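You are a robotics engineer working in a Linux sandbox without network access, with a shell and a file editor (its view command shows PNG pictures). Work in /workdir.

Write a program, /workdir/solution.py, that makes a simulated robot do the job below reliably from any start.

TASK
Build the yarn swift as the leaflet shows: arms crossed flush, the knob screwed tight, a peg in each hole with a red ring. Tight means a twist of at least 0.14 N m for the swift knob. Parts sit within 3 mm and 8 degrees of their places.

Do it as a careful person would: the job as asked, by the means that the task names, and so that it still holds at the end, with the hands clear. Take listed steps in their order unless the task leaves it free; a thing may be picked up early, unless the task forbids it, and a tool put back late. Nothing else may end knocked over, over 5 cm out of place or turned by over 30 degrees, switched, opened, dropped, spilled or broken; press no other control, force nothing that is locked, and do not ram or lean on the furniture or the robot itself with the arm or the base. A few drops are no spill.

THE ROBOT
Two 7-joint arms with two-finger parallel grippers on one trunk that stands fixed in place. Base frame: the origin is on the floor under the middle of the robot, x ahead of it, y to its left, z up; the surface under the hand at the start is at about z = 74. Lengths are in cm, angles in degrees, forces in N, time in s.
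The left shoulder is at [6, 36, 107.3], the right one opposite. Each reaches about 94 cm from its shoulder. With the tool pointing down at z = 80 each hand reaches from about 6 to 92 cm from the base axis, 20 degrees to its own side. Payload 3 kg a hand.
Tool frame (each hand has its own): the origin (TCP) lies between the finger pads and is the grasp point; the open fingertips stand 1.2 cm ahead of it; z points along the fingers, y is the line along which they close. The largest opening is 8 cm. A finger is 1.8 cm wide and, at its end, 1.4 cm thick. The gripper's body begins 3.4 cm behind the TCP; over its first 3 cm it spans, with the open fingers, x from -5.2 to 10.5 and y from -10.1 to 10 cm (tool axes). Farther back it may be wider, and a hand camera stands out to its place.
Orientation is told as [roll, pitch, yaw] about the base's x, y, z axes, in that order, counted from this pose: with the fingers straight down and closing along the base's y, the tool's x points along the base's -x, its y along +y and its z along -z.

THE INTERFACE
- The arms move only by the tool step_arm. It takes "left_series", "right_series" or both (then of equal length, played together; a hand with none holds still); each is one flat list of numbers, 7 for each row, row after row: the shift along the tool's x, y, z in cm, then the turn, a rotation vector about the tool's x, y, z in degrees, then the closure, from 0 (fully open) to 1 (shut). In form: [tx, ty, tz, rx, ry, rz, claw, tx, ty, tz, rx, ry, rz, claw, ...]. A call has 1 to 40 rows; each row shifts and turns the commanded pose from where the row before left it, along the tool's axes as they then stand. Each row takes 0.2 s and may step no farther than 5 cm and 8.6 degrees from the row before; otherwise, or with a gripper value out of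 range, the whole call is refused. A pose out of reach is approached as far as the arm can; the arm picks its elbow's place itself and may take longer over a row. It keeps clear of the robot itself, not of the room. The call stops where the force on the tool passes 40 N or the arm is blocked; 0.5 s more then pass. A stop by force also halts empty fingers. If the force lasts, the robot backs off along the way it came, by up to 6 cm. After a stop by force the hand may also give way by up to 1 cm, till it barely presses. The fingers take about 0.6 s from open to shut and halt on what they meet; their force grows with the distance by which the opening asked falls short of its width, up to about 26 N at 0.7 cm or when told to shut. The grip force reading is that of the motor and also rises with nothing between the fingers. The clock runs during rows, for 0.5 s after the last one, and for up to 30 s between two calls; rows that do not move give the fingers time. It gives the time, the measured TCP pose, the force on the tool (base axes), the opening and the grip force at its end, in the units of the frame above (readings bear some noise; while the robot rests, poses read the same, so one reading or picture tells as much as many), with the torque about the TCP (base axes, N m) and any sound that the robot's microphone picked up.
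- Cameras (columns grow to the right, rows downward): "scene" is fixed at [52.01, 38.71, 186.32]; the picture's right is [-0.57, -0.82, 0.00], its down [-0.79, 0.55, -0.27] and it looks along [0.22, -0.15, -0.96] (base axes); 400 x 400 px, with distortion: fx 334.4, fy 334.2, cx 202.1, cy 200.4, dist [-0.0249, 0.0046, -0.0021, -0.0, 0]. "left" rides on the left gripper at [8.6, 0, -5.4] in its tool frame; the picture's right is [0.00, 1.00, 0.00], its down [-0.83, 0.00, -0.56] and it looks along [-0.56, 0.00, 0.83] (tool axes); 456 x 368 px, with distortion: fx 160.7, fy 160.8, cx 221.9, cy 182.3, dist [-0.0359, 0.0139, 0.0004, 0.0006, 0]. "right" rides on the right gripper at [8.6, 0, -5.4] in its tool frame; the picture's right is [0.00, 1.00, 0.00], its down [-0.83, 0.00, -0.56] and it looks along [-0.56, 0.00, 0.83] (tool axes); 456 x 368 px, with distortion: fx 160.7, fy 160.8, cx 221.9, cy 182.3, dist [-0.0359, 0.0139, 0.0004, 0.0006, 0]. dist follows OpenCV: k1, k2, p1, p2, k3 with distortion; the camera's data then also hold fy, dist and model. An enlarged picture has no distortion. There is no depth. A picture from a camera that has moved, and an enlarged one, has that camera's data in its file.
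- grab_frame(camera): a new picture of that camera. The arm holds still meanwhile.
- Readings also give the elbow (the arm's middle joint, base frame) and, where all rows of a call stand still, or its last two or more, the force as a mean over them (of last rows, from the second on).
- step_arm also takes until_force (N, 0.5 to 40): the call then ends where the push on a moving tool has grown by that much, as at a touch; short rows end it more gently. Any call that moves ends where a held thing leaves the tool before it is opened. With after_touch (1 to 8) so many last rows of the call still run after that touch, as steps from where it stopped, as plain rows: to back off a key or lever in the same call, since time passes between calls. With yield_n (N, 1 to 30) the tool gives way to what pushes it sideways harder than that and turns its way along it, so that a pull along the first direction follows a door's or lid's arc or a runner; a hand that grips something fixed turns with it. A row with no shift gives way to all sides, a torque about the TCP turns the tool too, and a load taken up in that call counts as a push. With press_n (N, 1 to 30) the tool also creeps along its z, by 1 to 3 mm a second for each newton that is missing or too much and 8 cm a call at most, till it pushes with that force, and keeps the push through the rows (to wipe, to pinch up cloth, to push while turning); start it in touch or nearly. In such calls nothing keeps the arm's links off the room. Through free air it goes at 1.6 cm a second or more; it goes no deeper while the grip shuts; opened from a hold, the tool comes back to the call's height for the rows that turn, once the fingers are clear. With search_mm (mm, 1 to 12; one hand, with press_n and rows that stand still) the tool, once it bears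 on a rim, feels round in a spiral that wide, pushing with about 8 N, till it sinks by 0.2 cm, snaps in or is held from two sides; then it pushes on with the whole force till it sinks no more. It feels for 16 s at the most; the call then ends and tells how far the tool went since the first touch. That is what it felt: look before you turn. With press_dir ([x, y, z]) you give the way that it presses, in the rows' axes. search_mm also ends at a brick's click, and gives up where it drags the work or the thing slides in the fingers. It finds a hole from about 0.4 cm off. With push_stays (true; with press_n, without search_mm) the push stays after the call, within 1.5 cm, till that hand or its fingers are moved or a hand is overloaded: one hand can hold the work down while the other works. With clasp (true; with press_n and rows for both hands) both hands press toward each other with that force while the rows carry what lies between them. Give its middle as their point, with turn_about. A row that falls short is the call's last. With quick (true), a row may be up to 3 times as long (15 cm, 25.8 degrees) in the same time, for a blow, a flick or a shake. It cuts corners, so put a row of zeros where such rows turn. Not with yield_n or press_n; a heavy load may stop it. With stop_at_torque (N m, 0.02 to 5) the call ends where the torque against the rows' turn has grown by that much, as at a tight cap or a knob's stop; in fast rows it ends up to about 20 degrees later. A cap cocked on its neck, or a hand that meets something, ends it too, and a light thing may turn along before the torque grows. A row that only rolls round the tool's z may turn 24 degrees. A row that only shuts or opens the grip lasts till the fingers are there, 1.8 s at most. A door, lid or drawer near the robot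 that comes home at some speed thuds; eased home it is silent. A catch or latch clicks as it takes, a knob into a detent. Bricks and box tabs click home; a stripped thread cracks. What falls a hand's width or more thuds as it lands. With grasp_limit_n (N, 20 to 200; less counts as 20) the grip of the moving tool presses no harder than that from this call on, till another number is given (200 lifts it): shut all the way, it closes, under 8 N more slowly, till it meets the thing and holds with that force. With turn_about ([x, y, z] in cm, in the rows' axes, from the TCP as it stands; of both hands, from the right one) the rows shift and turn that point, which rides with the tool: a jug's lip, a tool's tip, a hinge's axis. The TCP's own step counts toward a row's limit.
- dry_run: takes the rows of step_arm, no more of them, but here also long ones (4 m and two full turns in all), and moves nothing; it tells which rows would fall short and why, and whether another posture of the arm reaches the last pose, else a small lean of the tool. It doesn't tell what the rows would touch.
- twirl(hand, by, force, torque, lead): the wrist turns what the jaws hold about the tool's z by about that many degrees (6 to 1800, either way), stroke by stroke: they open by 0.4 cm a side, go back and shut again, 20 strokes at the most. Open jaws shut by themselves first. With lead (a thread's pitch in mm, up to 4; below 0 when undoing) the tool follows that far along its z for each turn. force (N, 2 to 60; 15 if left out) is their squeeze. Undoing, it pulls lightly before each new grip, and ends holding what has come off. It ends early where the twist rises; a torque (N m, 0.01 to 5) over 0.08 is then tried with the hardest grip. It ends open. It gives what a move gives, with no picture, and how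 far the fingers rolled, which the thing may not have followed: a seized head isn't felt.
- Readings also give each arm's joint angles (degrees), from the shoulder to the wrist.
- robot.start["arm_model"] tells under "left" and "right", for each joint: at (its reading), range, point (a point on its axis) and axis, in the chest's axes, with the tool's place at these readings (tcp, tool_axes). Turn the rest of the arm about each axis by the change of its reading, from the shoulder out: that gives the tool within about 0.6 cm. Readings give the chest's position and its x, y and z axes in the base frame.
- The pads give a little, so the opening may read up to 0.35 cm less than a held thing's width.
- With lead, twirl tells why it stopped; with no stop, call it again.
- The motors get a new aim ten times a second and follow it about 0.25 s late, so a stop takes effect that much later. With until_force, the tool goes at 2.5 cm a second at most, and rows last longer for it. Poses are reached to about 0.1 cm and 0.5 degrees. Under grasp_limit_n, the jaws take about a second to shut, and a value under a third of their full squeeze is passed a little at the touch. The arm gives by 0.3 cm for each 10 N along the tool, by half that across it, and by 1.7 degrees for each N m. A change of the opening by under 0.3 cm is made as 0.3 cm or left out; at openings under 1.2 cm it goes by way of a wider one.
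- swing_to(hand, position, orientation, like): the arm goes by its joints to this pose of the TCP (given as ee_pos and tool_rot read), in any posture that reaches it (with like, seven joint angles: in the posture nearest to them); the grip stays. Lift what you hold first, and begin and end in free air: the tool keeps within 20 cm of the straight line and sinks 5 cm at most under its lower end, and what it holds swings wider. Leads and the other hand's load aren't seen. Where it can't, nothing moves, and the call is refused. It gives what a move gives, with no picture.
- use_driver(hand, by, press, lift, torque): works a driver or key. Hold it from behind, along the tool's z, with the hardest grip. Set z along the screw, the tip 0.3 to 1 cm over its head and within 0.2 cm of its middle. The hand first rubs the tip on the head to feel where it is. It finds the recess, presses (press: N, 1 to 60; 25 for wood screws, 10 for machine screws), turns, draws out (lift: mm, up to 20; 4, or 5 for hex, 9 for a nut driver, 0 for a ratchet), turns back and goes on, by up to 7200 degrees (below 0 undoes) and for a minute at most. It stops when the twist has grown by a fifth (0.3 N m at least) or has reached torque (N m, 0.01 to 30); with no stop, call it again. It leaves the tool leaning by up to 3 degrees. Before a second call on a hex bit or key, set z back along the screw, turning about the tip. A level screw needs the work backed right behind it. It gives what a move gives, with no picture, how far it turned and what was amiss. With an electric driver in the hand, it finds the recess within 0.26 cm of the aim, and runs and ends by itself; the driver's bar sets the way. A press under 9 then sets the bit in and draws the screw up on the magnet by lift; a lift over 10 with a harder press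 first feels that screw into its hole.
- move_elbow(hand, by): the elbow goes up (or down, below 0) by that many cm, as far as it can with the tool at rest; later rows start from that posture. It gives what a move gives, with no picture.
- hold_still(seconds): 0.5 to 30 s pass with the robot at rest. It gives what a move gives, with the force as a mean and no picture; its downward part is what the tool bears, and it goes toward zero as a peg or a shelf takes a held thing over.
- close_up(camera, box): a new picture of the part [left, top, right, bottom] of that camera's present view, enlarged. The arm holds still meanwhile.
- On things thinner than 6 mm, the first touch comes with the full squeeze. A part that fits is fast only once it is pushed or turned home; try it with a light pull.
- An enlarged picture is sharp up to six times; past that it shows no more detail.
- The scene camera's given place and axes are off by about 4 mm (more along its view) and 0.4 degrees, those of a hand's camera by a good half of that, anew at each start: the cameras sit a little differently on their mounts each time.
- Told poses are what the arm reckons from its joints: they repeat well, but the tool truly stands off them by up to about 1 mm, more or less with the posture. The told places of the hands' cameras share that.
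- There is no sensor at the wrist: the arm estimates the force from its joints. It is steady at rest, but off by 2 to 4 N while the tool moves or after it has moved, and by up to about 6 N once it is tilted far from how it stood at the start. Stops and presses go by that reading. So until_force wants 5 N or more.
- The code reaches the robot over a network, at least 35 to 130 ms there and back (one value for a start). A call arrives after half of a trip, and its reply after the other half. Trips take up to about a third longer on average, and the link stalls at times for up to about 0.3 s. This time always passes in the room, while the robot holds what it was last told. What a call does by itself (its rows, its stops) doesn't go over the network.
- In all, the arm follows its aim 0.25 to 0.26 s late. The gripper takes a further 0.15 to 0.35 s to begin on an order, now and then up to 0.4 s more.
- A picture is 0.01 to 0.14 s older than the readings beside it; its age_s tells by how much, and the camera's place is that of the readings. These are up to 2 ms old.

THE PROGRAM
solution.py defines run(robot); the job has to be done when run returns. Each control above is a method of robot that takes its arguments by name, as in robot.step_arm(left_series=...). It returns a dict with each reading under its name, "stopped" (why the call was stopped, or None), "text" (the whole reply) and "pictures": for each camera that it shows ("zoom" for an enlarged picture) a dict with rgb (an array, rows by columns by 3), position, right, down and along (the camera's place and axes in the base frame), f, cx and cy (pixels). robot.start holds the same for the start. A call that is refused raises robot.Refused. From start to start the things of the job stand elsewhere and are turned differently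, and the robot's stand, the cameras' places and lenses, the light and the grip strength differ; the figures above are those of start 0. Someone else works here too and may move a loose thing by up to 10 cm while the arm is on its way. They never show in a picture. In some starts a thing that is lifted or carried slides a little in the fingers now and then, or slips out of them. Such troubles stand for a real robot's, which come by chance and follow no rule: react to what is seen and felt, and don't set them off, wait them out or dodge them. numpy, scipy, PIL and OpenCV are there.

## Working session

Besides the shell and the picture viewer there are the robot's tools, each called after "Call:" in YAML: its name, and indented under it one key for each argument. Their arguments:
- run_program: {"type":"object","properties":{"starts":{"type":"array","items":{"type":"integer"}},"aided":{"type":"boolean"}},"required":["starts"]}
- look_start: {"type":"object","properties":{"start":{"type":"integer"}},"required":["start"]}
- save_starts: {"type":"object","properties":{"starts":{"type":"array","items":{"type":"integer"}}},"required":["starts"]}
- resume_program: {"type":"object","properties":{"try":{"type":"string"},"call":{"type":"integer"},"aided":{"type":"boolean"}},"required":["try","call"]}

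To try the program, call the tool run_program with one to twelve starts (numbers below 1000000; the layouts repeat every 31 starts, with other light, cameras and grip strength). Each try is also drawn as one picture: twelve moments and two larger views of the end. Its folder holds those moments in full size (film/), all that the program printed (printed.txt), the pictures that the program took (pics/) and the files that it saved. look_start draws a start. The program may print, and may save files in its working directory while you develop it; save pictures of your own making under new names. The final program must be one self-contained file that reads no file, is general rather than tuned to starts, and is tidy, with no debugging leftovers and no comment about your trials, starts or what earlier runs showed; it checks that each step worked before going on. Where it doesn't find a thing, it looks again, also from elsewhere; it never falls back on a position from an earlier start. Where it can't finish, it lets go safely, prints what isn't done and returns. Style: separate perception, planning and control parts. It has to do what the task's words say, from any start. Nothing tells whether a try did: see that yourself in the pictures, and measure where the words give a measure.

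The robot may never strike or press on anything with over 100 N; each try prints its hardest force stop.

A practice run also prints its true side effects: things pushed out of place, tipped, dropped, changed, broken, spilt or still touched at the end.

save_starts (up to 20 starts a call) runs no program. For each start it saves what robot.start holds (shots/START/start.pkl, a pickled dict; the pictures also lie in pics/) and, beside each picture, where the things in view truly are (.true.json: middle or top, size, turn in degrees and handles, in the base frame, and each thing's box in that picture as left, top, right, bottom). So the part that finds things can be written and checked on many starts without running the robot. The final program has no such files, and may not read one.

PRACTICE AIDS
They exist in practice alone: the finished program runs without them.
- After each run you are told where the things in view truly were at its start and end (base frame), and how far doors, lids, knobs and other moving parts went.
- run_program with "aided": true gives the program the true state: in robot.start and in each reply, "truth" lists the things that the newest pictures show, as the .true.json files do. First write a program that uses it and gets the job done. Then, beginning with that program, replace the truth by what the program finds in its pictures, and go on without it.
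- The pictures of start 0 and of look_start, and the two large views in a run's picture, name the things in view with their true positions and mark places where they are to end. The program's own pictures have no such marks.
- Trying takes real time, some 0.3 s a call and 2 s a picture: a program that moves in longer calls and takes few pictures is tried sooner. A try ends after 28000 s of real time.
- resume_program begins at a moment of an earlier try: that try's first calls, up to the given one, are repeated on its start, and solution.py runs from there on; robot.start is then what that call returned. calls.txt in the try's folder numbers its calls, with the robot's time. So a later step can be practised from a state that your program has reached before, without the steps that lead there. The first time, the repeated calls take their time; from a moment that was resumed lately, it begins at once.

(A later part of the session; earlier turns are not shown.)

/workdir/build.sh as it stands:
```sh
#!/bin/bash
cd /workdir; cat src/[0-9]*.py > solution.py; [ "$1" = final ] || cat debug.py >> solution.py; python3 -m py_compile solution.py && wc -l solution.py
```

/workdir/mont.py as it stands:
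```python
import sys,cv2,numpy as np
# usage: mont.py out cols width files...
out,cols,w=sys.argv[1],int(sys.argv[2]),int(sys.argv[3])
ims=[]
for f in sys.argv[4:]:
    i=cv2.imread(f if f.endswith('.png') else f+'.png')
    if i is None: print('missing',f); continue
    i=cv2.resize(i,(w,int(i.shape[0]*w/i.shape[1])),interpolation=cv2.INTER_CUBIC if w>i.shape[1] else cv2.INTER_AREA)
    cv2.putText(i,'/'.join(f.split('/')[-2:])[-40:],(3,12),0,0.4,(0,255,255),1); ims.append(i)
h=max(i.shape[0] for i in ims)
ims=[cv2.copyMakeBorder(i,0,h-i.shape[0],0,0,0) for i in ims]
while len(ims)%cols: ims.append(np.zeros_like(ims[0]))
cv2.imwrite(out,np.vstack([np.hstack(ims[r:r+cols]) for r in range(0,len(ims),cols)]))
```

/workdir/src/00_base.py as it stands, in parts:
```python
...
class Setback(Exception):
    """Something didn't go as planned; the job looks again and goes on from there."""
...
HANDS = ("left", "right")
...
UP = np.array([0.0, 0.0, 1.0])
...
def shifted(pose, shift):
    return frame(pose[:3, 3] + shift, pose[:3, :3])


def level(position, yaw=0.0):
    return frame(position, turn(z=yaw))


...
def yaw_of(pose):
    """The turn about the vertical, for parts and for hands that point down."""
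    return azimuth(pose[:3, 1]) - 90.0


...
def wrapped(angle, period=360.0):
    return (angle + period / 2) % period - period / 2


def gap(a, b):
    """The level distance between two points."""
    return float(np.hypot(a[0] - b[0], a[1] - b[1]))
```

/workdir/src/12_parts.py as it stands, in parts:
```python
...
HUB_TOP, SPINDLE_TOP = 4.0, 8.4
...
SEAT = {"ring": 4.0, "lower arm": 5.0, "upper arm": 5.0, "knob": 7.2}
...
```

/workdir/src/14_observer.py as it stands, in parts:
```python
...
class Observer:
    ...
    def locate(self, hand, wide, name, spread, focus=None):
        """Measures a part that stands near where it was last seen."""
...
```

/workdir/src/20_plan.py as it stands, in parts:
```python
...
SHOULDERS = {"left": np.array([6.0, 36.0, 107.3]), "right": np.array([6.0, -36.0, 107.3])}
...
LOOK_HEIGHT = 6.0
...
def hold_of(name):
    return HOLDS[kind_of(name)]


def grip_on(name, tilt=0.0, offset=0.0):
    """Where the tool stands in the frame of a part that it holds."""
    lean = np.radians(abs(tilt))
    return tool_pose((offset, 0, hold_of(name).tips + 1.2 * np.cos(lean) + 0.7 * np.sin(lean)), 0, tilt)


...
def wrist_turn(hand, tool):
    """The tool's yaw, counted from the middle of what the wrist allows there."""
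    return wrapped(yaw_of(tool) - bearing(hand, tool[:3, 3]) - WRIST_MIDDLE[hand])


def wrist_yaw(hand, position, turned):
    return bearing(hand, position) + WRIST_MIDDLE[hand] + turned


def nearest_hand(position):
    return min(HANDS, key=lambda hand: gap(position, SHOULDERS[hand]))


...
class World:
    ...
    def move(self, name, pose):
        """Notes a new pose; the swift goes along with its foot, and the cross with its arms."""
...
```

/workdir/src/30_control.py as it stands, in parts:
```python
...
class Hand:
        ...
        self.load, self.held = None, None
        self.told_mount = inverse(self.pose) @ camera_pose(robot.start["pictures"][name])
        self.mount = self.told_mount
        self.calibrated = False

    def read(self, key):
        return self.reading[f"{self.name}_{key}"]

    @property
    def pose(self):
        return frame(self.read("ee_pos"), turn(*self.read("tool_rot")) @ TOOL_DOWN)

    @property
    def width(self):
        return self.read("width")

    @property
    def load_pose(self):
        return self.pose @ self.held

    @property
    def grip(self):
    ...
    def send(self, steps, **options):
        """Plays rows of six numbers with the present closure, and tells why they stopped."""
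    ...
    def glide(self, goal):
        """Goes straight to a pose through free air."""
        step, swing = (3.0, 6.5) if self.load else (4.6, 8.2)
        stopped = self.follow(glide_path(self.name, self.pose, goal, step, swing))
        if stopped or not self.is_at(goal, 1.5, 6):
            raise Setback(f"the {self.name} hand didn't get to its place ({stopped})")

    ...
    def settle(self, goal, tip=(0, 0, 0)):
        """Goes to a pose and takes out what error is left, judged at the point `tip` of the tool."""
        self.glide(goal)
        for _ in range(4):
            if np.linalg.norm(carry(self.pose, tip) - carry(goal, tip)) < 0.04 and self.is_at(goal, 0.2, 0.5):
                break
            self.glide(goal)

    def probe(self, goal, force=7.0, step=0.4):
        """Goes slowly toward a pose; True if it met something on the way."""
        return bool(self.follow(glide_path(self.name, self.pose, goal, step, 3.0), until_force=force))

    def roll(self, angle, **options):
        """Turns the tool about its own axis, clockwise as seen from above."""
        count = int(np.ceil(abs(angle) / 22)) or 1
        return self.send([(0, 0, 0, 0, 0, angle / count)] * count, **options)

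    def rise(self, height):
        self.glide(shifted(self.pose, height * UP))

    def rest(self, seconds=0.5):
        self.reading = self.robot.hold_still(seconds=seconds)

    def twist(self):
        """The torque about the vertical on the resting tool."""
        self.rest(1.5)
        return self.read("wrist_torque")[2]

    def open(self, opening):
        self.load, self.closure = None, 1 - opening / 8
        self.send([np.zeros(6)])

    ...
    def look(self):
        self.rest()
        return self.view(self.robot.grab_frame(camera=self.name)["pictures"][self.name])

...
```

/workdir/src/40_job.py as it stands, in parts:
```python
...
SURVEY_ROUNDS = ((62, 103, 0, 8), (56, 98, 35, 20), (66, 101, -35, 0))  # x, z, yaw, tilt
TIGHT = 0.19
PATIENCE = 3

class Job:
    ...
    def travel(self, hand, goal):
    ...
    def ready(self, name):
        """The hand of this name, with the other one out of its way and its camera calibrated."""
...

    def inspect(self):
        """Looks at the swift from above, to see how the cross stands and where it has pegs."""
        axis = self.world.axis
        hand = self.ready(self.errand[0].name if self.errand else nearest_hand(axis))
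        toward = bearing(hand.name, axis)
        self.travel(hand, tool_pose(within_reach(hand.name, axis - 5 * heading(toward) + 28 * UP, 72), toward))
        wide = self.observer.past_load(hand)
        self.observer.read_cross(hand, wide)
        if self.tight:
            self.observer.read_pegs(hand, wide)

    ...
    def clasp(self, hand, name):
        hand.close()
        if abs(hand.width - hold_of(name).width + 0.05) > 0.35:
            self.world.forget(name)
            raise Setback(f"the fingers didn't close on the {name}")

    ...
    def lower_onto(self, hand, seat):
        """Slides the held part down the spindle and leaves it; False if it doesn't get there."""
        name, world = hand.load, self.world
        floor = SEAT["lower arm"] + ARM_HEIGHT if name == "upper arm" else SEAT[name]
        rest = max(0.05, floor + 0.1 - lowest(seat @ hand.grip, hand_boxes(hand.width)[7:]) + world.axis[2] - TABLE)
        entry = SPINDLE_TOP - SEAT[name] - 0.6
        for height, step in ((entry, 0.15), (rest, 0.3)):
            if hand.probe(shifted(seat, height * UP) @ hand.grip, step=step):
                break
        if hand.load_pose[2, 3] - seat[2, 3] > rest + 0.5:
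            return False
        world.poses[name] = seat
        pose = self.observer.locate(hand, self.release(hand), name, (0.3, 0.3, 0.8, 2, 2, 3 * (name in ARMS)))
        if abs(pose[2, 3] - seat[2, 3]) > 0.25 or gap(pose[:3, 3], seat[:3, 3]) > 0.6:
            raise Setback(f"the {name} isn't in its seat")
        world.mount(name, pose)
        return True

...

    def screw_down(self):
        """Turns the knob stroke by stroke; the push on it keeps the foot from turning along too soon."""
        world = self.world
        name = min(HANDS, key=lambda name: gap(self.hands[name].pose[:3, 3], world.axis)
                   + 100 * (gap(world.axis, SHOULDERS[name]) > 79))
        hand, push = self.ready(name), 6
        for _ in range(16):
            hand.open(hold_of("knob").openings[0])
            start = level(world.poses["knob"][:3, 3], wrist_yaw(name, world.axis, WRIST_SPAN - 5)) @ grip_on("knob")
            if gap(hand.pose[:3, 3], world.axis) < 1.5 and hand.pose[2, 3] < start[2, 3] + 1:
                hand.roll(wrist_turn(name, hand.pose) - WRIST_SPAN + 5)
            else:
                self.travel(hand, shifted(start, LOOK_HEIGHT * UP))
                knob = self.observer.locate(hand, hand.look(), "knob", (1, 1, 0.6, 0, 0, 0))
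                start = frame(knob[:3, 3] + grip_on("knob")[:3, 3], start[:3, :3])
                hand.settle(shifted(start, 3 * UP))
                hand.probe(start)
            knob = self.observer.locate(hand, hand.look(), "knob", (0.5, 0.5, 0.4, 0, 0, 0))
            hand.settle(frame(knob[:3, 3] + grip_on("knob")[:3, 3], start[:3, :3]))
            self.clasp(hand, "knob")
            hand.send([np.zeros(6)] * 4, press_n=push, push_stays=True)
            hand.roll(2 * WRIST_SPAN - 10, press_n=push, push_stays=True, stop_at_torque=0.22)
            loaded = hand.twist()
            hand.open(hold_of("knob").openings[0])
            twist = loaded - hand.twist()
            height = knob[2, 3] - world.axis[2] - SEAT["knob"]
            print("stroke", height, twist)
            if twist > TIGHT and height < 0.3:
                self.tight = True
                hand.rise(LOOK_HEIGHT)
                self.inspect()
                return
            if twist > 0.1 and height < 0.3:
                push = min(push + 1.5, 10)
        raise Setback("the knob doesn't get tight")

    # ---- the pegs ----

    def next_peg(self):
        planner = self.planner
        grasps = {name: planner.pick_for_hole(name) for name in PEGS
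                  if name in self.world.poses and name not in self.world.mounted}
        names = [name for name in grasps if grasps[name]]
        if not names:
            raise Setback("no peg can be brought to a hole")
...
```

```bash
cd /workdir && ls runs | tail -2 && cut -c1-200 runs/018_start2/printed.txt | head -150
```

```text
017_start3
018_start2
[   0    0.0] look_around
[  12   15.7] survey s001
[  12   15.7]    -> take_stock missing [] foot [69.6  9.4 74. ] lower arm [79.  29.2 74. ] upper arm [80.9 37.9 74. ] rack [ 75.8 -28.7  74. ] peg 1 [ 75.8 -36.2  74.5] peg 2 [ 75.8 -31.2  74.5] peg 3
[  12   15.7] relocate foot [61.  5. 74.]
[  12   15.7] reach_for foot
[  13   20.2] calibrate left:None
[  37   43.9]    -> calibrate [0.13 0.25 0.01] [-0.21  0.1   0.19]
setback: moved: foot
[  41   52.4] look_around
[  55   70.5] survey s002
[  55   70.5]    -> take_stock missing [] lower arm [79.  29.2 74. ] upper arm [80.9 37.9 74. ] rack [ 75.8 -28.7  74. ] peg 1 [ 75.8 -36.2  74.5] peg 2 [ 75.8 -31.2  74.5] peg 3 [ 75.8 -26.2  74.5] p
[  55   70.5] relocate foot [61.  5. 74.]
[  55   70.5] reach_for foot
[  61   77.5]    f003 l foot sup 0.95 n545 [78.44  6.62 74.  ] y0.0 l0.0 d [ 0.08  0.12 -0.  ] [0. 0. 0.] 
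[  67   83.8]    f004 l foot sup 0.90 n459 [78.42  6.65 74.03] y0.0 l0.0 d [-0.02  0.02  0.04] [0. 0. 0.] 
[  68   84.8]    -> reach_for left open 3.5 cost 2.0 tool [78.45, 6.65, 80.09] [-0.1, -0.1, -22.1]
[  69   86.1]    -> close width 0.79
[  70   87.9] set_down left:foot [61.  5. 74.]
[  74   91.1]    f005 l held foot sup 0.92 n340 [60.98  4.97 76.99] y-29.3 l0.2 d [ 0.02 -0.01 -0.02] [ 0.06 -0.21 -0.  ] 
[  85  101.0]    f006 l foot sup 0.94 n528 [61.01  5.   74.03] y-29.4 l0.0 d [0.01 0.   0.03] [0. 0. 0.] 
[  85  101.0] reach_for ring
[  86  104.7] calibrate right:None
[ 110  128.7]    -> calibrate [-0.07  0.16  0.1 ] [-0.06  0.11  0.13]
[ 115  135.2]    f007 r ring sup 0.97 n364 [ 64.06 -31.28  74.05] y0.0 l0.0 d [0.15 0.13 0.05] [0. 0. 0.] 
[ 125  144.5]    f008 r ring sup 0.97 n364 [ 64.02 -31.27  74.09] y0.0 l0.0 d [-0.04  0.01  0.03] [0. 0. 0.] 
[ 130  148.5]    -> reach_for right open 5.0 cost 1.5 tool [64.02, -31.27, 75.41] [0.2, 0.2, 4.8]
[ 131  149.9]    -> close width 2.75
[ 132  151.7] thread_on right:ring
[ 136  156.3]    f009 r held ring sup 1.00 n232 [61.14  4.85 85.04] y36.3 l1.1 d [ 0.02 -0.06 -0.03] [-0.33 -0.8  -0.  ] 
[ 137  156.3]    f010 r foot sup 0.95 n554 [61.05  4.83 74.03] y-28.9 l0.0 d [-0.01 -0.03  0.  ] [0. 0. 0.] 
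[ 142  160.6] lower_onto right:ring
[ 144  164.4]    STOP stopped in row 6 (right hand): the force on the tool changed by as much as was asked; the  [61.09, 4.84, 82.6] [2.5, 2.4, 1.5]
[ 144  164.4]    -> lower_onto False
[ 149  167.5]    f011 r held ring sup 1.00 n232 [61.08  4.76 84.96] y36.8 l0.3 d [-0.   -0.01  0.02] [ 0.21  0.13 -0.  ] 
[ 150  167.5]    f012 r foot sup 0.93 n538 [61.08  4.83 74.05] y-28.9 l0.0 d [0.03 0.02 0.02] [0. 0. 0.] 
[ 155  171.7] lower_onto right:ring
[ 162  181.1]    f013 r ring sup 1.00 n224 [61.02  4.83 78.05] y36.6 l0.5 d [-0.05  0.03 -0.  ] [-0.08 -0.52  0.  ] 
[ 162  181.1]    -> lower_onto True
[ 162  181.1] reach_for lower arm
[ 168  190.3]    f014 l lower arm sup 0.94 n710 [79.54 29.5  74.04] y-184.6 l0.0 d [-0.55 -0.31  0.04] [0. 0. 0.] 
[ 168  190.3]    -> read_rings {'lower arm': 12.0}
[ 179  200.8]    f015 l lower arm sup 0.99 n358 [79.54 29.5  74.02] y-184.6 l0.0 d [-0.   -0.   -0.02] [ 0.    0.   -0.01] 
[ 184  204.9]    -> reach_for left open 5.6 cost 1.9 tool [79.55, 29.5, 75.5] [0.3, -0.1, -4.8]
[ 185  206.6]    -> close width 3.39
[ 186  208.4] thread_on left:lower arm
[ 192  215.8]    f016 l held lower arm sup 0.97 n337 [56.35  3.43 85.  ] y-74.0 l0.4 d [-0.03 -0.02  0.01] [-0.08 -0.09  0.19] 
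[ 193  215.8]    f017 l foot sup 0.89 n307 [61.06  4.97 74.02] y-28.9 l0.0 d [-0.08  0.11 -0.03] [0. 0. 0.] 
[ 195  218.3] lower_onto left:lower arm
[ 202  227.1]    f018 l lower arm sup 0.94 n638 [61.02  4.93 79.04] y-74.5 l0.2 d [ 0.03 -0.05  0.02] [ 0.14  0.14 -0.  ] 
[ 202  227.1]    -> lower_onto True
[ 202  227.1] reach_for upper arm
[ 207  232.5]    f019 l upper arm sup 0.92 n657 [81.49 38.21 74.03] y-187.7 l0.0 d [-0.5  -0.41  0.03] [0.   0.   0.08] 
[ 207  232.5]    -> read_rings {'lower arm': 12.0, 'upper arm': 12.0}
[ 218  242.7]    f020 l upper arm sup 0.96 n398 [81.49 38.22 74.01] y-187.7 l0.0 d [ 0.01 -0.01 -0.02] [0. 0. 0.] 
[ 223  246.8]    -> reach_for left open 5.6 cost 2.5 tool [81.57, 38.15, 76.3] [0.2, 0.0, -7.7]
[ 224  248.5]    -> close width 3.39
[ 225  250.3] thread_on left:upper arm
[ 230  256.3]    f021 l held upper arm sup 0.93 n361 [59.76  9.72 84.81] y15.4 l0.6 d [0.03 0.02 0.01] [ 0.36 -0.09 -0.03] 
[ 231  256.3]    f022 l foot sup 0.92 n251 [61.06  4.92 74.  ] y-28.9 l0.0 d [ 0.02 -0.05 -0.02] [0. 0. 0.] 
[ 232  256.3]    f023 l lower arm sup 0.95 n733 [61.    4.89 79.01] y-74.5 l0.4 d [-0.02 -0.01 -0.  ] [ 0.28 -0.21  0.  ] 
[ 236  260.6] lower_onto left:upper arm
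[ 243  268.6]    f024 l upper arm sup 0.94 n610 [61.03  4.9  78.98] y15.6 l0.1 d [-0.03 -0.01 -0.02] [-0.09  0.08  0.07] 
[ 243  268.6]    -> lower_onto True
[ 243  268.6] reach_for knob
[ 249  277.6]    f025 r knob sup 0.98 n272 [ 63.9 -18.7  74.1] y0.0 l0.0 d [0.16 0.09 0.1 ] [0. 0. 0.] 
[ 255  284.0]    f026 r knob sup 0.96 n300 [ 63.89 -18.72  74.06] y0.0 l0.0 d [-0.01 -0.01 -0.04] [0. 0. 0.] 
[ 260  288.1]    -> reach_for right open 5.4 cost 1.7 tool [63.94, -18.75, 76.06] [0.3, 0.0, 31.5]
[ 261  289.7]    -> close width 3.30
[ 262  291.5] thread_on right:knob
[ 268  301.9]    f027 r held knob sup 0.91 n222 [61.    4.88 84.85] y-158.5 l0.2 d [-0.01  0.02 -0.04] [-0.16  0.01  0.  ] 
[ 269  301.9]    f028 r foot sup 0.94 n223 [61.09  4.86 74.05] y-28.9 l0.0 d [ 0.06 -0.03  0.05] [0. 0. 0.] 
[ 275  307.0] start_thread right:knob
[ 278  317.9] screw_down
[ 283  322.9]    f029 r knob sup 0.94 n306 [61.15  4.94 81.94] y0.0 l0.0 d [0.09 0.02 0.07] [0. 0. 0.] 
[ 289  328.7]    -> close width 3.30
stroke 0.688614503198056 0.01999999999999999
[ 299  345.2]    f030 r knob sup 0.90 n308 [61.19  4.94 81.79] y0.0 l0.0 d [ 0.03 -0.   -0.14] [0. 0. 0.] 
[ 305  350.9]    -> close width 3.32
[ 307  353.4]    STOP stopped in row 2 (right hand): the torque grew by the amount asked; the commanded pose is  [61.16, 4.94, 83.69] [0.9, 1.2, 1.4]
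stroke 0.5475136642097338 0.03
[ 315  361.5]    f031 r knob sup 0.89 n306 [61.18  4.94 81.8 ] y0.0 l0.0 d [-0.01  0.    0.01] [0. 0. 0.] 
[ 321  367.3]    -> close width 3.32
[ 323  370.9]    STOP stopped in row 3 (right hand): the torque grew by the amount asked; the commanded pose is  [61.13, 5.01, 83.77] [2.3, -0.4, 1.0]
stroke 0.556246511360146 -0.03
[ 331  379.2]    f032 r knob sup 0.91 n306 [61.15  5.03 81.78] y0.0 l0.0 d [-0.03  0.09 -0.02] [0. 0. 0.] 
[ 337  385.2]    -> close width 3.32
stroke 0.5364327357464189 0.2
[ 347  401.2]    f033 r knob sup 0.87 n304 [61.28  5.17 81.68] y0.0 l0.0 d [ 0.13  0.14 -0.1 ] [0. 0. 0.] 
[ 350  404.9]    -> close width 3.32
stroke 0.4333433674162732 0.039999999999999994
[ 360  422.3]    f034 r knob sup 0.85 n308 [61.34  5.25 81.6 ] y0.0 l0.0 d [ 0.07  0.09 -0.08] [0. 0. 0.] 
[ 364  426.5]    -> close width 3.32
stroke 0.35092289162094215 -0.26
[ 374  444.7]    f035 r knob sup 0.83 n308 [61.42  5.35 81.49] y0.0 l0.0 d [ 0.08  0.1  -0.11] [0. 0. 0.] 
[ 380  450.5]    -> close width 3.30
stroke 0.24490630295391025 0.1
[ 390  466.6]    f036 r knob sup 0.86 n304 [61.48  5.36 81.41] y0.0 l0.0 d [ 0.07  0.   -0.09] [0. 0. 0.] 
[ 396  472.6]    -> close width 3.32
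stroke 0.1587846467640217 0.049999999999999996
[ 406  488.4]    f037 r knob sup 0.85 n308 [61.66  5.38 81.28] y0.0 l0.0 d [ 0.18  0.02 -0.13] [0. 0. 0.] 
[ 408  491.0]    -> close width 3.30
[ 410  495.1]    STOP stopped in row 6 (right hand): the torque grew by the amount asked; the commanded pose is  [61.65, 5.36, 83.14] [2.7, -0.2, 1.5]
stroke 0.029781216147372724 0.020000000000000004
[ 418  503.8]    f038 r knob sup 0.84 n304 [61.7   5.45 81.27] y0.0 l0.0 d [ 0.04  0.07 -0.01] [0. 0. 0.] 
[ 424  509.5]    -> close width 3.32
[ 426  513.7]    STOP stopped in row 5 (right hand): the torque grew by the amount asked; the commanded pose is  [61.65, 5.5, 82.91] [1.6, 0.1, 1.5]
stroke 0.023437453639505 0.09
[ 434  522.2]    f039 r knob sup 0.83 n304 [61.46  5.67 81.27] y0.0 l0.0 d [-0.24  0.22  0.  ] [0. 0. 0.] 
[ 439  527.5]    -> close width 3.32
[ 441  530.3]    STOP stopped in row 3 (right hand): the torque grew by the amount asked; the commanded pose is  [61.59, 5.64, 83.24] [0.2, 2.3, 1.8]
stroke 0.02680434019368061 0.03
[ 449  538.2]    f040 r knob sup 0.82 n302 [61.56  5.92 81.3 ] y0.0 l0.0 d [0.1  0.26 0.02] [0. 0. 0.] 
[ 453  542.4]    -> close width 3.32
[ 455  544.6]    STOP stopped in row 2 (right hand): the torque grew by the amount asked; the commanded pose is  [61.64, 5.92, 83.24] [1.7, 0.7, 1.7]
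stroke 0.0481598471373017 0.17
[ 463  552.5]    f041 r knob sup 0.81 n300 [61.29  6.57 81.27] y0.0 l0.0 d [-0.26  0.64 -0.03] [0. 0. 0.] 
[ 466  556.1]    -> close width 3.32
[ 468  559.0]    STOP stopped in row 2 (right hand): the torque grew by the amount asked; the commanded pose is  [61.37, 6.66, 83.12] [3.0, 0.4, 2.6]
stroke 0.02002309604620489 0.010000000000000009
[ 477  569.1]    f042 r knob sup 0.85 n266 [61.24  6.62 81.31] y0.0 l0.0 d [-0.05  0.05  0.04] [0. 0. 0.] 
[ 486  577.2]    f043 r knob sup 0.85 n304 [61.27  6.65 81.26] y0.0 l0.0 d [ 0.03  0.03 -0.05] [0. 0. 0.] 
[ 488  580.1]    -> close width 3.30
[ 490  582.9]    STOP stopped in row 2 (right hand): the torque grew by the amount asked; the commanded pose is  [61.36, 6.62, 82.95] [1.5, 2.6, 1.4]
stroke 0.012360762519977975 -0.04000000000000001
[ 499  593.0]    f044 r knob sup 0.83 n266 [61.27  6.59 81.31] y0.0 l0.0 d [-0.   -0.05  0.05] [0. 0. 0.] 
[ 505  598.8]    f045 r knob sup 0.85 n304 [61.27  6.63 81.27] y0.0 l0.0 d [ 0.01  0.03 -0.03] [0. 0. 0.] 
[ 511  604.6]    -> close width 3.30
[ 513  607.6]    STOP stopped in row 3 (right hand): the torque grew by the amount asked; the commanded pose is  [61.41, 6.61, 82.9] [-0.3, 0.6, 0.9]
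stroke 0.02686899222033201 -0.01
[ 522  617.9]    f046 r knob sup 0.85 n266 [61.31  6.59 81.31] y0.0 l0.0 d [ 0.03 -0.04  0.03] [0. 0. 0.] 
[ 531  626.1]    f047 r knob sup 0.85 n306 [61.32  6.59 81.25] y0.0 l0.0 d [ 0.01 -0.   -0.06] [0. 0. 0.] 
[ 533  628.7]    -> close width 3.30
[ 535  630.9]    STOP stopped in row 2 (right hand): the torque grew by the amount asked; the commanded pose is  [61.4, 6.58, 83.16] [2.2, -1.3, 1.9]
stroke 0.0008533568754698351 -0.09
setback: the knob doesn't get tight
[ 538  636.0] look_around
[ 552  657.9] survey s048
[ 552  657.9] inspect
[ 557  663.5]    f049 l foot sup 0.71 n125 [61.41  6.63 74.03] y-28.9 l0.0 d [-0.58  1.71 -0.02] [0. 0. 0.] 
[ 558  663.5]    f050 l upper arm sup 0.91 n1154 [61.35  6.64 79.01] y-99.6 l0.0 d [ 0.   -0.06 -0.02] [0.   0.   0.43] 
[ 558  663.5]    -> take_stock missing [] rack [ 75.8 -28.7  74. ] peg 1 [ 75.8 -36.2  74.5] peg 2 [ 75.8 -31.2  74.5] peg 3 [ 75.8 -26.2  74.5] peg 4 [ 75.7 -21.2  74.5] foot [61.4  6.6 74. ] ring [6
[ 558  663.5] screw_down
[ 563  669.8]    f051 l knob sup 0.90 n228 [61.4   6.65 81.18] y0.4 l0.0 d [-0.24 -1.71 -0.05] [0. 0. 0.] 
[ 568  674.9]    f052 l knob sup 0.85 n306 [61.39  6.64 81.19] y0.4 l0.0 d [-0.01 -0.01  0.02] [0. 0. 0.] 
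[ 573  679.8]    -> close width 3.32
[ 575  682.1]    STOP stopped in row 2 (left hand): the torque grew by the amount asked; the commanded pose is n [61.37, 6.65, 83.03] [-0.4, -0.8, 1.8]
stroke -0.03353358915866256 0.19
[ 583  690.0]    f053 l knob sup 0.82 n306 [61.37  6.64 81.2 ] y0.4 l0.0 d [-0.02  0.01  0.  ] [0. 0. 0.] 
[ 585  692.8]    -> close width 3.32
[ 587  695.6]    STOP stopped in row 2 (left hand): the torque grew by the amount asked; the commanded pose is n [61.4, 6.57, 83.0] [-0.9, 0.2, 1.1]
```

```bash
cd /workdir && python3 - <<'E'
def sub(f,a,b,n=1):
    s=open(f).read(); assert a in s,(f,a); open(f,'w').write(s.replace(a,b,n))
J='src/40_job.py'; C='src/30_control.py'
s=open(J).read()
a=s.index('    def screw_down(self):'); b=s.index('    # ---- the pegs ----')
s=s[:a]+'''    def screw_down(self):
        """Runs the knob down the thread stroke by stroke, and tightens it."""
        world = self.world
        name = min(HANDS, key=lambda name: gap(self.hands[name].pose[:3, 3], world.axis)
                   + 100 * (gap(world.axis, SHOULDERS[name]) > 79))
        hand, site, push = self.ready(name), world.axis, 8
        for _ in range(16):
            idle = self.regrip_knob(hand)
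            height = world.poses["knob"][2, 3] - world.axis[2] - SEAT["knob"]
            if gap(hand.pose[:3, 3], site) > 0.4:
                hand.glide(shifted(hand.pose, (site - hand.pose[:3, 3]) * [1, 1, 0]))
            print("stroke", height, idle)
            if height > 0.14:
                hand.roll(STROKE, PITCH * STROKE / 360)
            elif self.tighten(hand, idle, push):
                self.tight = True
                return
            else:
                push = min(push + 0.5, 10)
        raise Setback("the knob doesn't get tight")

    def regrip_knob(self, hand):
        """Takes the knob with the wrist wound back; returns what the wrist's torque reads with no load."""
        world, grip = self.world, shifted(grip_on("knob"), 0.15 * UP)
        yaw = wrist_yaw(hand.name, world.axis, STROKE / 2)
        hand.open(hold_of("knob").openings[0])
        if gap(hand.pose[:3, 3], world.axis) > 1 or hand.pose[2, 3] > world.poses["knob"][2, 3] + 3:
            self.travel(hand, level(world.poses["knob"][:3, 3] + LOOK_HEIGHT * UP, yaw - 120) @ grip)
            knob = self.observer.locate(hand, hand.look(), "knob", (1, 1, 0.6, 0, 0, 0))
            hand.settle(level(knob[:3, 3] + 3 * UP, yaw - 120) @ grip)
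            hand.probe(level(knob[:3, 3], yaw - 120) @ grip)
        back, readings = wrist_turn(hand.name, hand.pose) - STROKE / 2, []
        for _ in range(4):
            hand.roll(back / 4)
            readings.append(hand.twist)
        knob = self.observer.locate(hand, hand.look(), "knob", (0.5, 0.5, 0.4, 0, 0, 0))
        world.move("foot", level((*knob[:2, 3], world.axis[2])))
        world.poses["knob"] = knob
        hand.settle(level(knob[:3, 3], yaw) @ grip)
        self.clasp(hand, "knob")
        return np.mean(readings)

    def tighten(self, hand, idle, push):
        """Turns the knob slowly, pushing so that the foot grips the table; True if it took the twist.

        The twist is read as a mean over the last steps, and it counts only if the swift turned along.
        """
        before, twists = yaw_of(self.world.poses["upper arm"]), []
        hand.send([np.zeros(6)] * 4, press_n=push, push_stays=True)
        while len(twists) < STROKE // 20 and (len(twists) < 4 or np.mean(twists[-4:]) < TIGHT):
            hand.roll(20, rate=5, press_n=push, push_stays=True)
            twists.append(hand.twist - idle)
        print("twists", np.array(twists), hand.read("ee_pos"))
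        hand.glide(shifted(hand.pose, 0.2 * UP))
        hand.open(hold_of("knob").openings[0])
        if np.mean(twists[-4:]) < TIGHT:
            return False
        hand.rise(LOOK_HEIGHT)
        self.inspect(hand.name)
        return abs(wrapped(yaw_of(self.world.poses["upper arm"]) - before, 180)) > 12

'''+s[b:]
open(J,'w').write(s)
sub(J,'TIGHT = 0.19\n','PITCH, STROKE, TIGHT = 0.15, 284, 0.2\n')
sub(J,'''    def inspect(self):''','''    def inspect(self, name=None):''')
sub(J,'self.ready(self.errand[0].name if self.errand else nearest_hand(axis))','self.ready(name or (self.errand[0].name if self.errand else nearest_hand(axis)))')
sub(J,'''        entry = SPINDLE_TOP - SEAT[name] - 0.6
        for height, step in ((entry, 0.15), (rest, 0.3)):
            if hand.probe(shifted(seat, height * UP) @ hand.grip, step=step):
                break
''','''        if not hand.probe(shifted(seat, (SPINDLE_TOP - SEAT[name] - 0.6) * UP) @ hand.grip, step=0.15):
            for _ in range(3):
                if not hand.probe(shifted(seat, rest * UP) @ hand.grip, step=0.3):
                    break
''')
sub(C,'''    def roll(self, angle, **options):
        """Turns the tool about its own axis, clockwise as seen from above."""
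        count = int(np.ceil(abs(angle) / 22)) or 1
        return self.send([(0, 0, 0, 0, 0, angle / count)] * count, **options)
''','''    def roll(self, angle, advance=0.0, rate=20, **options):
        """Turns the tool about its own axis, clockwise as seen from above, by `rate` degrees a row."""
        count = int(np.ceil(abs(angle) / rate)) or 1
        if self.send([np.array([0, 0, advance, 0, 0, angle]) / count] * count, **options):
            raise Setback(f"the {self.name} hand was stopped while it turned")
''')
sub(C,'''    def rest(self, seconds=0.5):
        self.reading = self.robot.hold_still(seconds=seconds)

    def twist(self):
        """The torque about the vertical on the resting tool."""
        self.rest(1.5)
        return self.read("wrist_torque")[2]
''','''    def rest(self):
        self.reading = self.robot.hold_still(seconds=0.5)
''')
sub(C,'''    @property
    def load_pose(self):''','''    @property
    def twist(self):
        return self.read("wrist_torque")[2]

    @property
    def load_pose(self):''')
E
./build.sh
```

```text
1859 solution.py
```

Call:
run_program:
  starts: [2]

```text
start 2: the program ran to its end; ended at 324 s after 283 calls; force stops 0; side effects: none; picture: runs/019_start2/film.png
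truly, at the start (base frame, cm): swift foot middle [70.0, 9.6, 78.2], turned -157.0 degrees; bearing ring middle [64.1, -31.2, 74.5], turned -59.0 degrees; lower swift arm middle [79.6, 29.4, 75.0], turned -5.0 degrees; upper swift arm middle [81.6, 38.1, 75.0], turned -8.0 degrees; skein peg middle [76.0, -21.0, 79.9], turned -90.0 degrees; skein peg middle [76.0, -26.0, 79.9], turned -90.0 degrees; skein peg middle [76.0, -31.0, 79.9], turned -90.0 degrees; skein peg middle [76.0, -36.0, 79.9], turned -90.0 degrees; swift knob middle [63.9, -18.7, 75.3], turned 171.0 degrees; leaflet middle [98.1, 1.1, 87.3], turned -102.0 degrees
truly, at the end (base frame, cm): swift foot middle [61.0, 5.1, 78.2], turned -164.0 degrees; lower swift arm middle [60.9, 5.1, 80.0], turned -74.0 degrees; upper swift arm middle [60.9, 5.1, 80.0], turned 16.0 degrees; skein peg middle [76.0, -21.0, 79.9], turned -90.0 degrees; skein peg middle [76.0, -26.0, 79.9], turned -90.0 degrees; skein peg middle [76.0, -31.0, 79.9], turned -90.0 degrees; skein peg middle [76.0, -36.0, 79.9], turned -90.0 degrees; swift knob middle [63.9, -18.7, 75.3], turned 171.0 degrees
05 -0.01  0.02] [0. 0. 0.] 
[ 201  223.1]    f020 l lower arm sup 0.95 n731 [60.97  4.96 79.02] y-74.2 l0.4 d [ 0.03  0.02 -0.04] [ 0.23 -0.39 -0.03] 
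[ 207  229.3] lower_onto left:upper arm
[ 214  237.5]    f021 l upper arm sup 0.94 n590 [60.95  5.06 79.74] y16.0 l3.3 d [-0.03  0.08  0.72] [3.32 0.07 0.16] 
setback: the upper arm isn't in its seat
[ 214  237.5] look_around
[ 227  254.9] survey s022
[ 227  254.9] inspect
[ 232  260.4]    f023 l foot sup 0.70 n258 [61.03  4.97 73.96] y-29.9 l0.0 d [ 0.04 -0.01 -0.06] [0. 0. 0.] 
[ 233  260.4]    f024 l lower arm sup 0.96 n137 [61.17  4.68 78.95] y15.9 l0.0 d [ 0.05 -0.32 -0.  ] [ 0.    0.   -2.11] 
[ 233  260.4]    -> take_stock missing [] rack [ 75.8 -28.7  74. ] peg 1 [ 75.8 -36.2  74.5] peg 2 [ 75.8 -31.2  74.5] peg 3 [ 75.8 -26.2  74.5] peg 4 [ 75.7 -21.2  74.5] knob [ 63.7 -18.8  74. ] foot [61.  5. 74.] ring [61.   5.  77.9] lower arm [61.2  4.7 79. ] upper arm [60.9  5.1 79.7]
[ 233  260.4] reach_for upper arm
[ 239  269.9]    f025 r upper arm sup 0.95 n587 [60.95  4.91 79.81] y15.8 l3.3 d [-0.04 -0.15  0.08] [ 0.    0.   -0.17] 
[ 239  269.9]    -> read_rings {'lower arm': 12.0, 'upper arm': 12.0}
[ 249  279.4]    f026 r upper arm sup 0.93 n397 [60.93  4.94 79.77] y15.8 l3.3 d [-0.    0.03 -0.04] [0. 0. 0.] 
[ 254  283.5]    -> reach_for right open 5.6 cost 2.7 tool [60.95, 4.96, 82.21] [-0.2, -0.2, 15.7]
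[ 255  285.0]    -> close width 0.75
setback: the fingers didn't close on the upper arm
[ 255  285.0] look_around
[ 270  305.3] survey s027
[ 270  305.3] inspect
[ 275  310.9]    f028 l foot sup 0.71 n343 [61.01  5.14 73.98] y-29.9 l0.0 d [-0.1   0.14  0.03] [0. 0. 0.] 
[ 276  310.9]    f029 l lower arm sup 0.80 n1477 [60.94  5.15 79.01] y15.6 l0.0 d [-0.07  0.02  0.03] [0.   0.   0.59] 
[ 276  310.9]    -> take_stock missing [] rack [ 75.8 -28.7  74. ] peg 1 [ 75.8 -36.2  74.5] peg 2 [ 75.8 -31.2  74.5] peg 3 [ 75.8 -26.2  74.5] peg 4 [ 75.7 -21.2  74.5] knob [ 63.7 -18.8  74. ] foot [61.   5.1 74. ] ring [61.   5.2 78. ] lower arm [60.9  5.1 79. ] upper arm [ 52.  -60.5  74. ]
[ 276  310.9] reach_for upper arm
[ 282  320.3]    f030 r upper arm sup 0.33 n606 [ 52.39 -60.06  74.06] y-265.7 l0.0 d [ 0.39 -0.43  0.06] [ 0.    0.   -1.67] FAIL
setback: the upper arm isn't where it was last seen
Not done: the upper arm isn't mounted; the knob isn't mounted; the knob isn't tight; peg 1 isn't in a red hole; peg 2 isn't in a red hole; peg 3 isn't in a red hole; peg 4 isn't in a red hole
[ 283  323.9] end
```

```bash
cd /workdir && cut -c1-170 runs/019_start2/printed.txt | sed -n 4,50p; python3 mont.py /tmp/m1.png 1 1300 runs/019_start2/f018.jpg runs/019_start2/f021.jpg
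```

```text
[  12   15.8] relocate foot [61.  5. 74.]
[  12   15.8] reach_for foot
[  13   20.8] calibrate left:None
[  37   44.4]    -> calibrate [0.17 0.29 0.02] [-0.13 -0.02  0.23]
[  42   53.5]    f002 l foot sup 0.93 n544 [69.99  9.67 74.01] y1.0 l0.0 d [0.01 0.   0.01] [0. 0. 0.] 
[  52   63.1]    f003 l foot sup 0.90 n466 [69.97  9.67 74.01] y1.0 l0.0 d [-0.02  0.    0.  ] [0. 0. 0.] 
[  57   67.2]    -> reach_for left open 3.5 cost 1.7 tool [69.95, 9.7, 80.06] [-0.4, -0.2, -22.0]
[  58   68.5]    -> close width 0.79
[  59   70.3] set_down left:foot [61.  5. 74.]
[  63   73.1]    f004 l held foot sup 0.89 n346 [61.01  5.05 76.99] y-29.6 l0.3 d [-0.04  0.02  0.02] [0.06 0.06 0.  ] 
[  74   83.0]    f005 l foot sup 0.95 n529 [61.04  5.06 74.04] y-29.4 l0.0 d [0.01 0.07 0.04] [0. 0. 0.] 
[  74   83.0] reach_for ring
[  75   86.8] calibrate right:None
[ 100  111.6]    -> calibrate [-0.02  0.2   0.11] [ 0.01 -0.09  0.48]
[ 105  118.4]    f006 r ring sup 0.97 n364 [ 64.06 -31.26  74.06] y0.0 l0.0 d [0.17 0.15 0.06] [0. 0. 0.] 
[ 115  127.7]    f007 r ring sup 0.96 n364 [ 64.05 -31.26  74.08] y0.0 l0.0 d [-0.01  0.    0.01] [0. 0. 0.] 
[ 118  130.2]    -> reach_for right open 5.0 cost 1.5 tool [64.07, -31.28, 75.45] [-0.1, 0.0, 4.7]
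[ 119  132.1]    -> close width 2.75
[ 120  133.9] thread_on right:ring
[ 124  138.7]    f008 r held ring sup 1.00 n234 [60.99  4.86 85.01] y36.3 l0.5 d [-0.06 -0.05  0.03] [ 0.06 -0.18 -0.  ] 
[ 125  138.7]    f009 r foot sup 0.96 n538 [61.03  4.86 74.06] y-29.9 l0.0 d [-0.   -0.05  0.02] [0. 0. 0.] 
[ 127  140.8] lower_onto right:ring
[ 134  149.9]    f010 r ring sup 0.99 n212 [61.04  4.89 78.05] y36.6 l0.5 d [ 0.03  0.02 -0.01] [-0.  -0.5 -0. ] 
[ 134  149.9]    -> lower_onto True
[ 134  149.9] reach_for lower arm
[ 140  159.0]    f011 l lower arm sup 0.93 n708 [79.54 29.5  74.03] y-184.7 l0.0 d [-0.56 -0.29  0.03] [ 0.    0.   -0.08] 
[ 140  159.0]    -> read_rings {'lower arm': 12.0}
[ 149  167.9]    f012 l lower arm sup 0.98 n376 [79.56 29.52 74.02] y-184.7 l0.0 d [-0.01 -0.02 -0.01] [0.   0.   0.01] 
[ 154  172.0]    -> reach_for left open 5.6 cost 1.8 tool [79.64, 29.51, 75.46] [0.0, -0.3, -4.8]
[ 155  173.9]    -> close width 3.39
[ 156  175.7] thread_on left:lower arm
[ 162  183.1]    f013 l held lower arm sup 0.97 n330 [56.25  3.55 85.03] y-74.6 l0.2 d [-0.01  0.01  0.02] [ 0.01  0.13 -0.01] 
[ 163  183.1]    f014 l foot sup 0.88 n308 [61.05  4.98 74.01] y-29.9 l0.0 d [-0.05  0.12 -0.05] [0. 0. 0.] 
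[ 169  188.7] lower_onto left:lower arm
[ 176  197.7]    f015 l lower arm sup 0.93 n639 [61.    4.97 79.04] y-74.1 l0.2 d [-0.   -0.05  0.03] [0.06 0.19 0.37] 
[ 176  197.7]    -> lower_onto True
[ 176  197.7] reach_for upper arm
[ 181  203.0]    f016 l upper arm sup 0.91 n643 [81.52 38.23 74.01] y-187.8 l0.0 d [-0.55 -0.41  0.01] [ 0.    0.   -0.03] 
[ 181  203.0]    -> read_rings {'lower arm': 12.0, 'upper arm': 12.0}
[ 191  212.9]    f017 l upper arm sup 0.94 n396 [81.54 38.23 74.01] y-187.8 l0.0 d [-0.02 -0.01  0.01] [ 0.  0. -0.] 
[ 192  213.9]    -> reach_for left open 5.6 cost 2.5 tool [81.55, 38.21, 76.31] [0.2, -0.1, -7.7]
[ 193  215.2]    -> close width 3.39
[ 194  217.0] thread_on left:upper arm
[ 199  223.1]    f018 l held upper arm sup 0.94 n360 [59.57  9.92 85.  ] y15.6 l0.2 d [0.01 0.03 0.01] [ 0.19  0.16 -0.03] 
[ 200  223.1]    f019 l foot sup 0.91 n259 [60.99  5.   74.02] y-29.9 l0.0 d [-0.05 -0.01  0.02] [0. 0. 0.] 
[ 201  223.1]    f020 l lower arm sup 0.95 n731 [60.97  4.96 79.02] y-74.2 l0.4 d [ 0.03  0.02 -0.04] [ 0.23 -0.39 -0.03] 
[ 207  229.3] lower_onto left:upper arm
missing runs/019_start2/f018.jpg
missing runs/019_start2/f021.jpg[ WARN:0@0.007] global loadsave.cpp:275 findDecoder imread_('runs/019_start2/f018.jpg.png'): can't open/read file: check file path/integrity
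[ WARN:0@0.008] global loadsave.cpp:275 findDecoder imread_('runs/019_start2/f021.jpg.png'): can't open/read file: check file path/integrity
Traceback (most recent call last):
  File "/workdir/mont.py", line 10, in <module>
    h=max(i.shape[0] for i in ims)
ValueError: max() iterable argument is empty
```

View /tmp/m1.png

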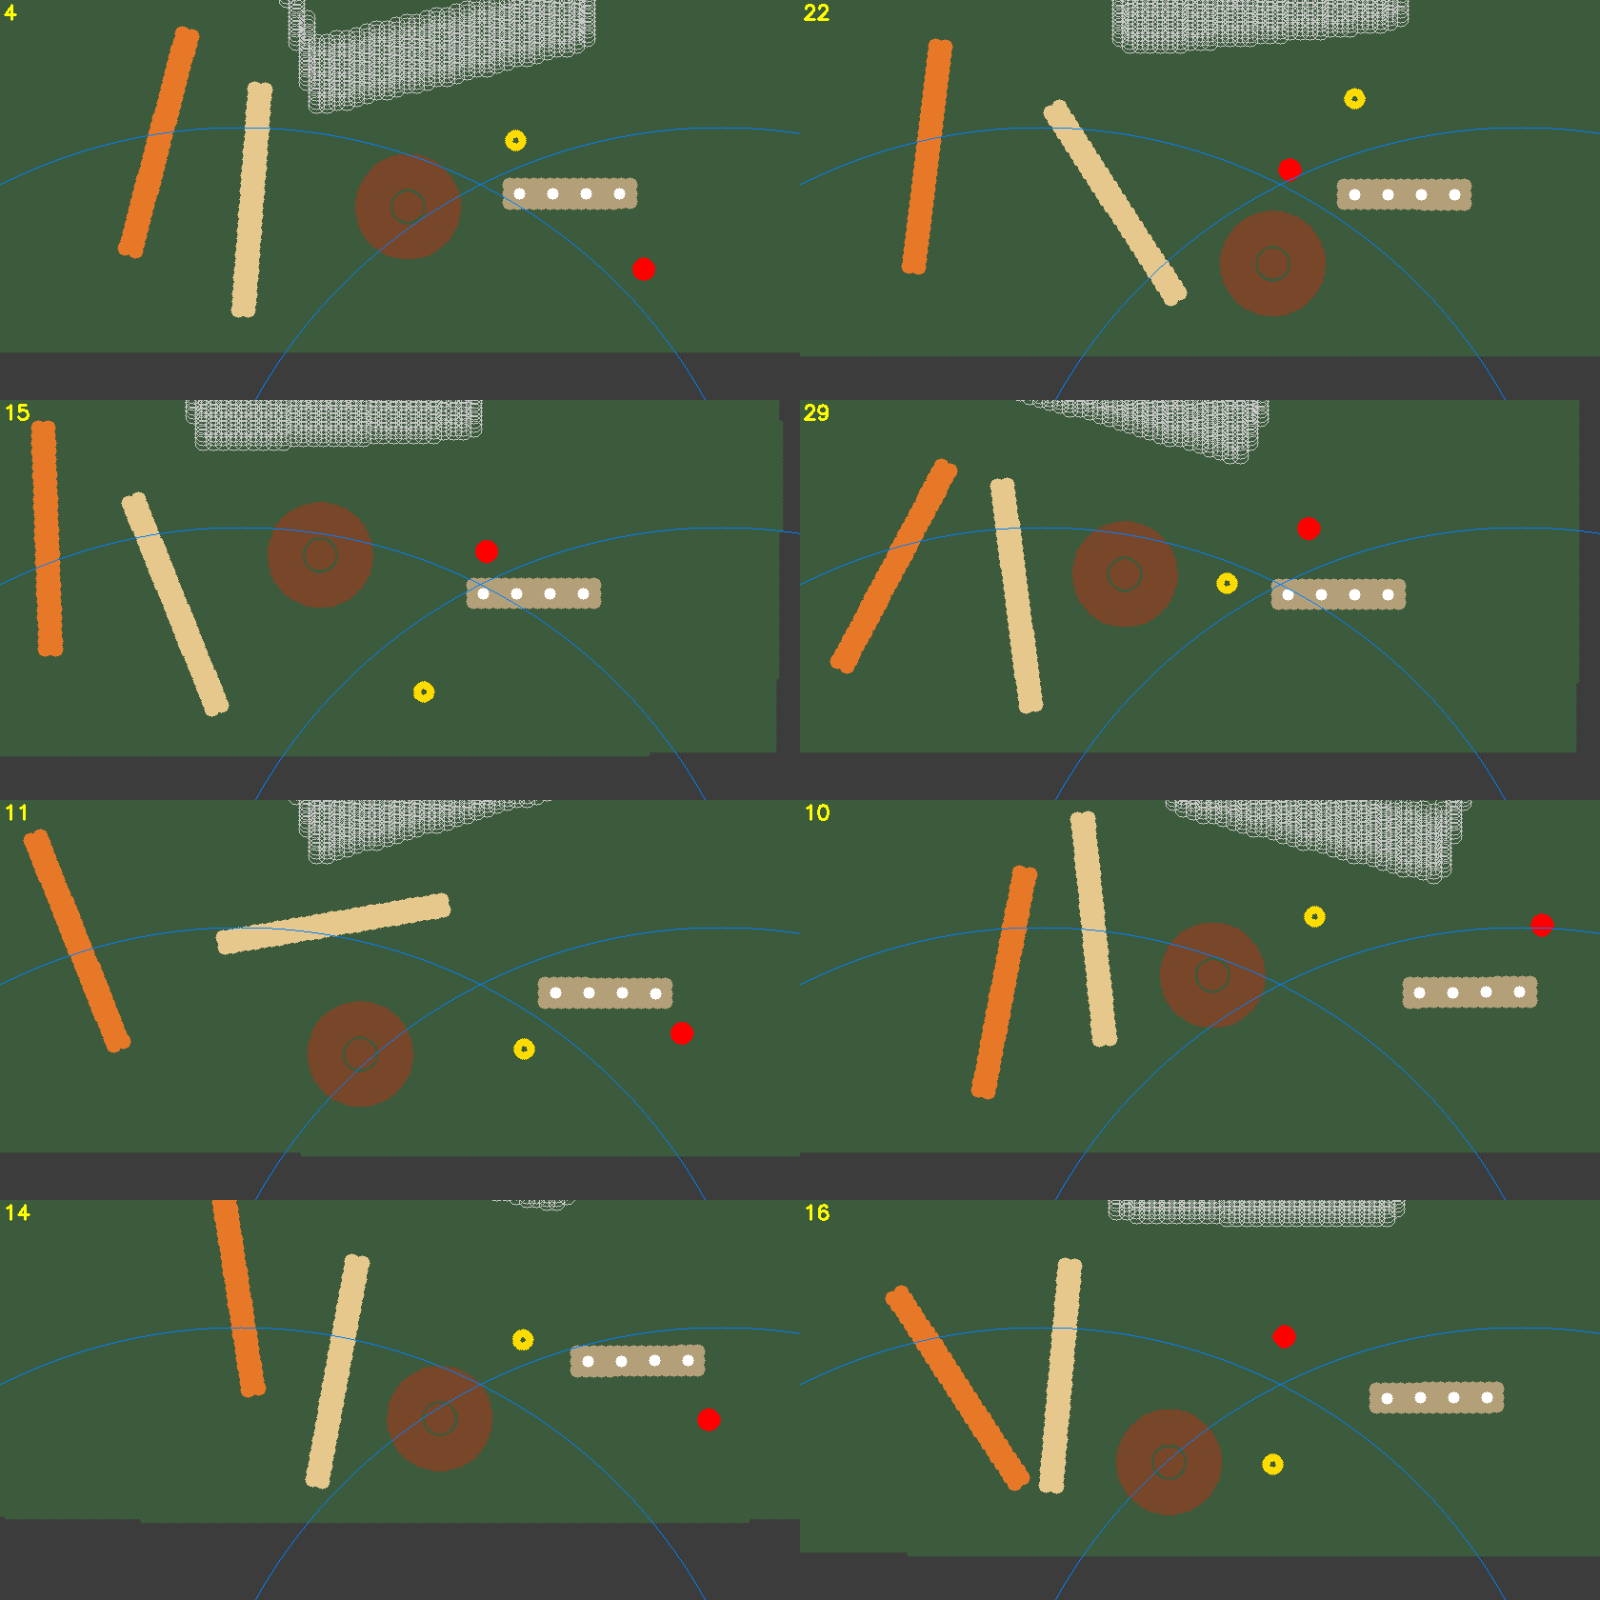

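```bash
cd /workdir && ls runs/019_start2 | head -50 | tr '\n' ' '; cat > m.py <<'E'
import sys,cv2,numpy as np,glob
# usage: m.py cols width files...
cols,w=int(sys.argv[1]),int(sys.argv[2])
ims=[cv2.imread(f) for p in sys.argv[3:] for f in sorted(glob.glob(p))]
ims=[cv2.resize(i,(w,int(i.shape[0]*w/i.shape[1])),interpolation=cv2.INTER_AREA) for i in ims]
h=max(i.shape[0] for i in ims); ims=[cv2.copyMakeBorder(i,0,h-i.shape[0],0,0,0) for i in ims]
while len(ims)%cols: ims.append(np.zeros_like(ims[0]))
cv2.imwrite('/tmp/m1.png',np.vstack([np.hstack(ims[r:r+cols]) for r in range(0,len(ims),cols)]))
E
rm /tmp/m1.png; python3 m.py 1 1100 runs/019_start2/f021.jpg runs/019_start2/f026.jpg
```

```text
calls.txt f002.jpg f003.jpg f004.jpg f005.jpg f006.jpg f007.jpg f008.jpg f009.jpg f010.jpg f011.jpg f012.jpg f013.jpg f014.jpg f015.jpg f016.jpg f017.jpg f018.jpg f019.jpg f020.jpg f021.jpg f023.jpg f023.pkl f024.jpg f025.jpg f026.jpg f028.jpg f028.pkl f029.jpg f030.jpg f030.pkl film film.png pics printed.txt s001.jpg s001.pkl s022.jpg s022.pkl s027.jpg s027.pkl solution.py 
```

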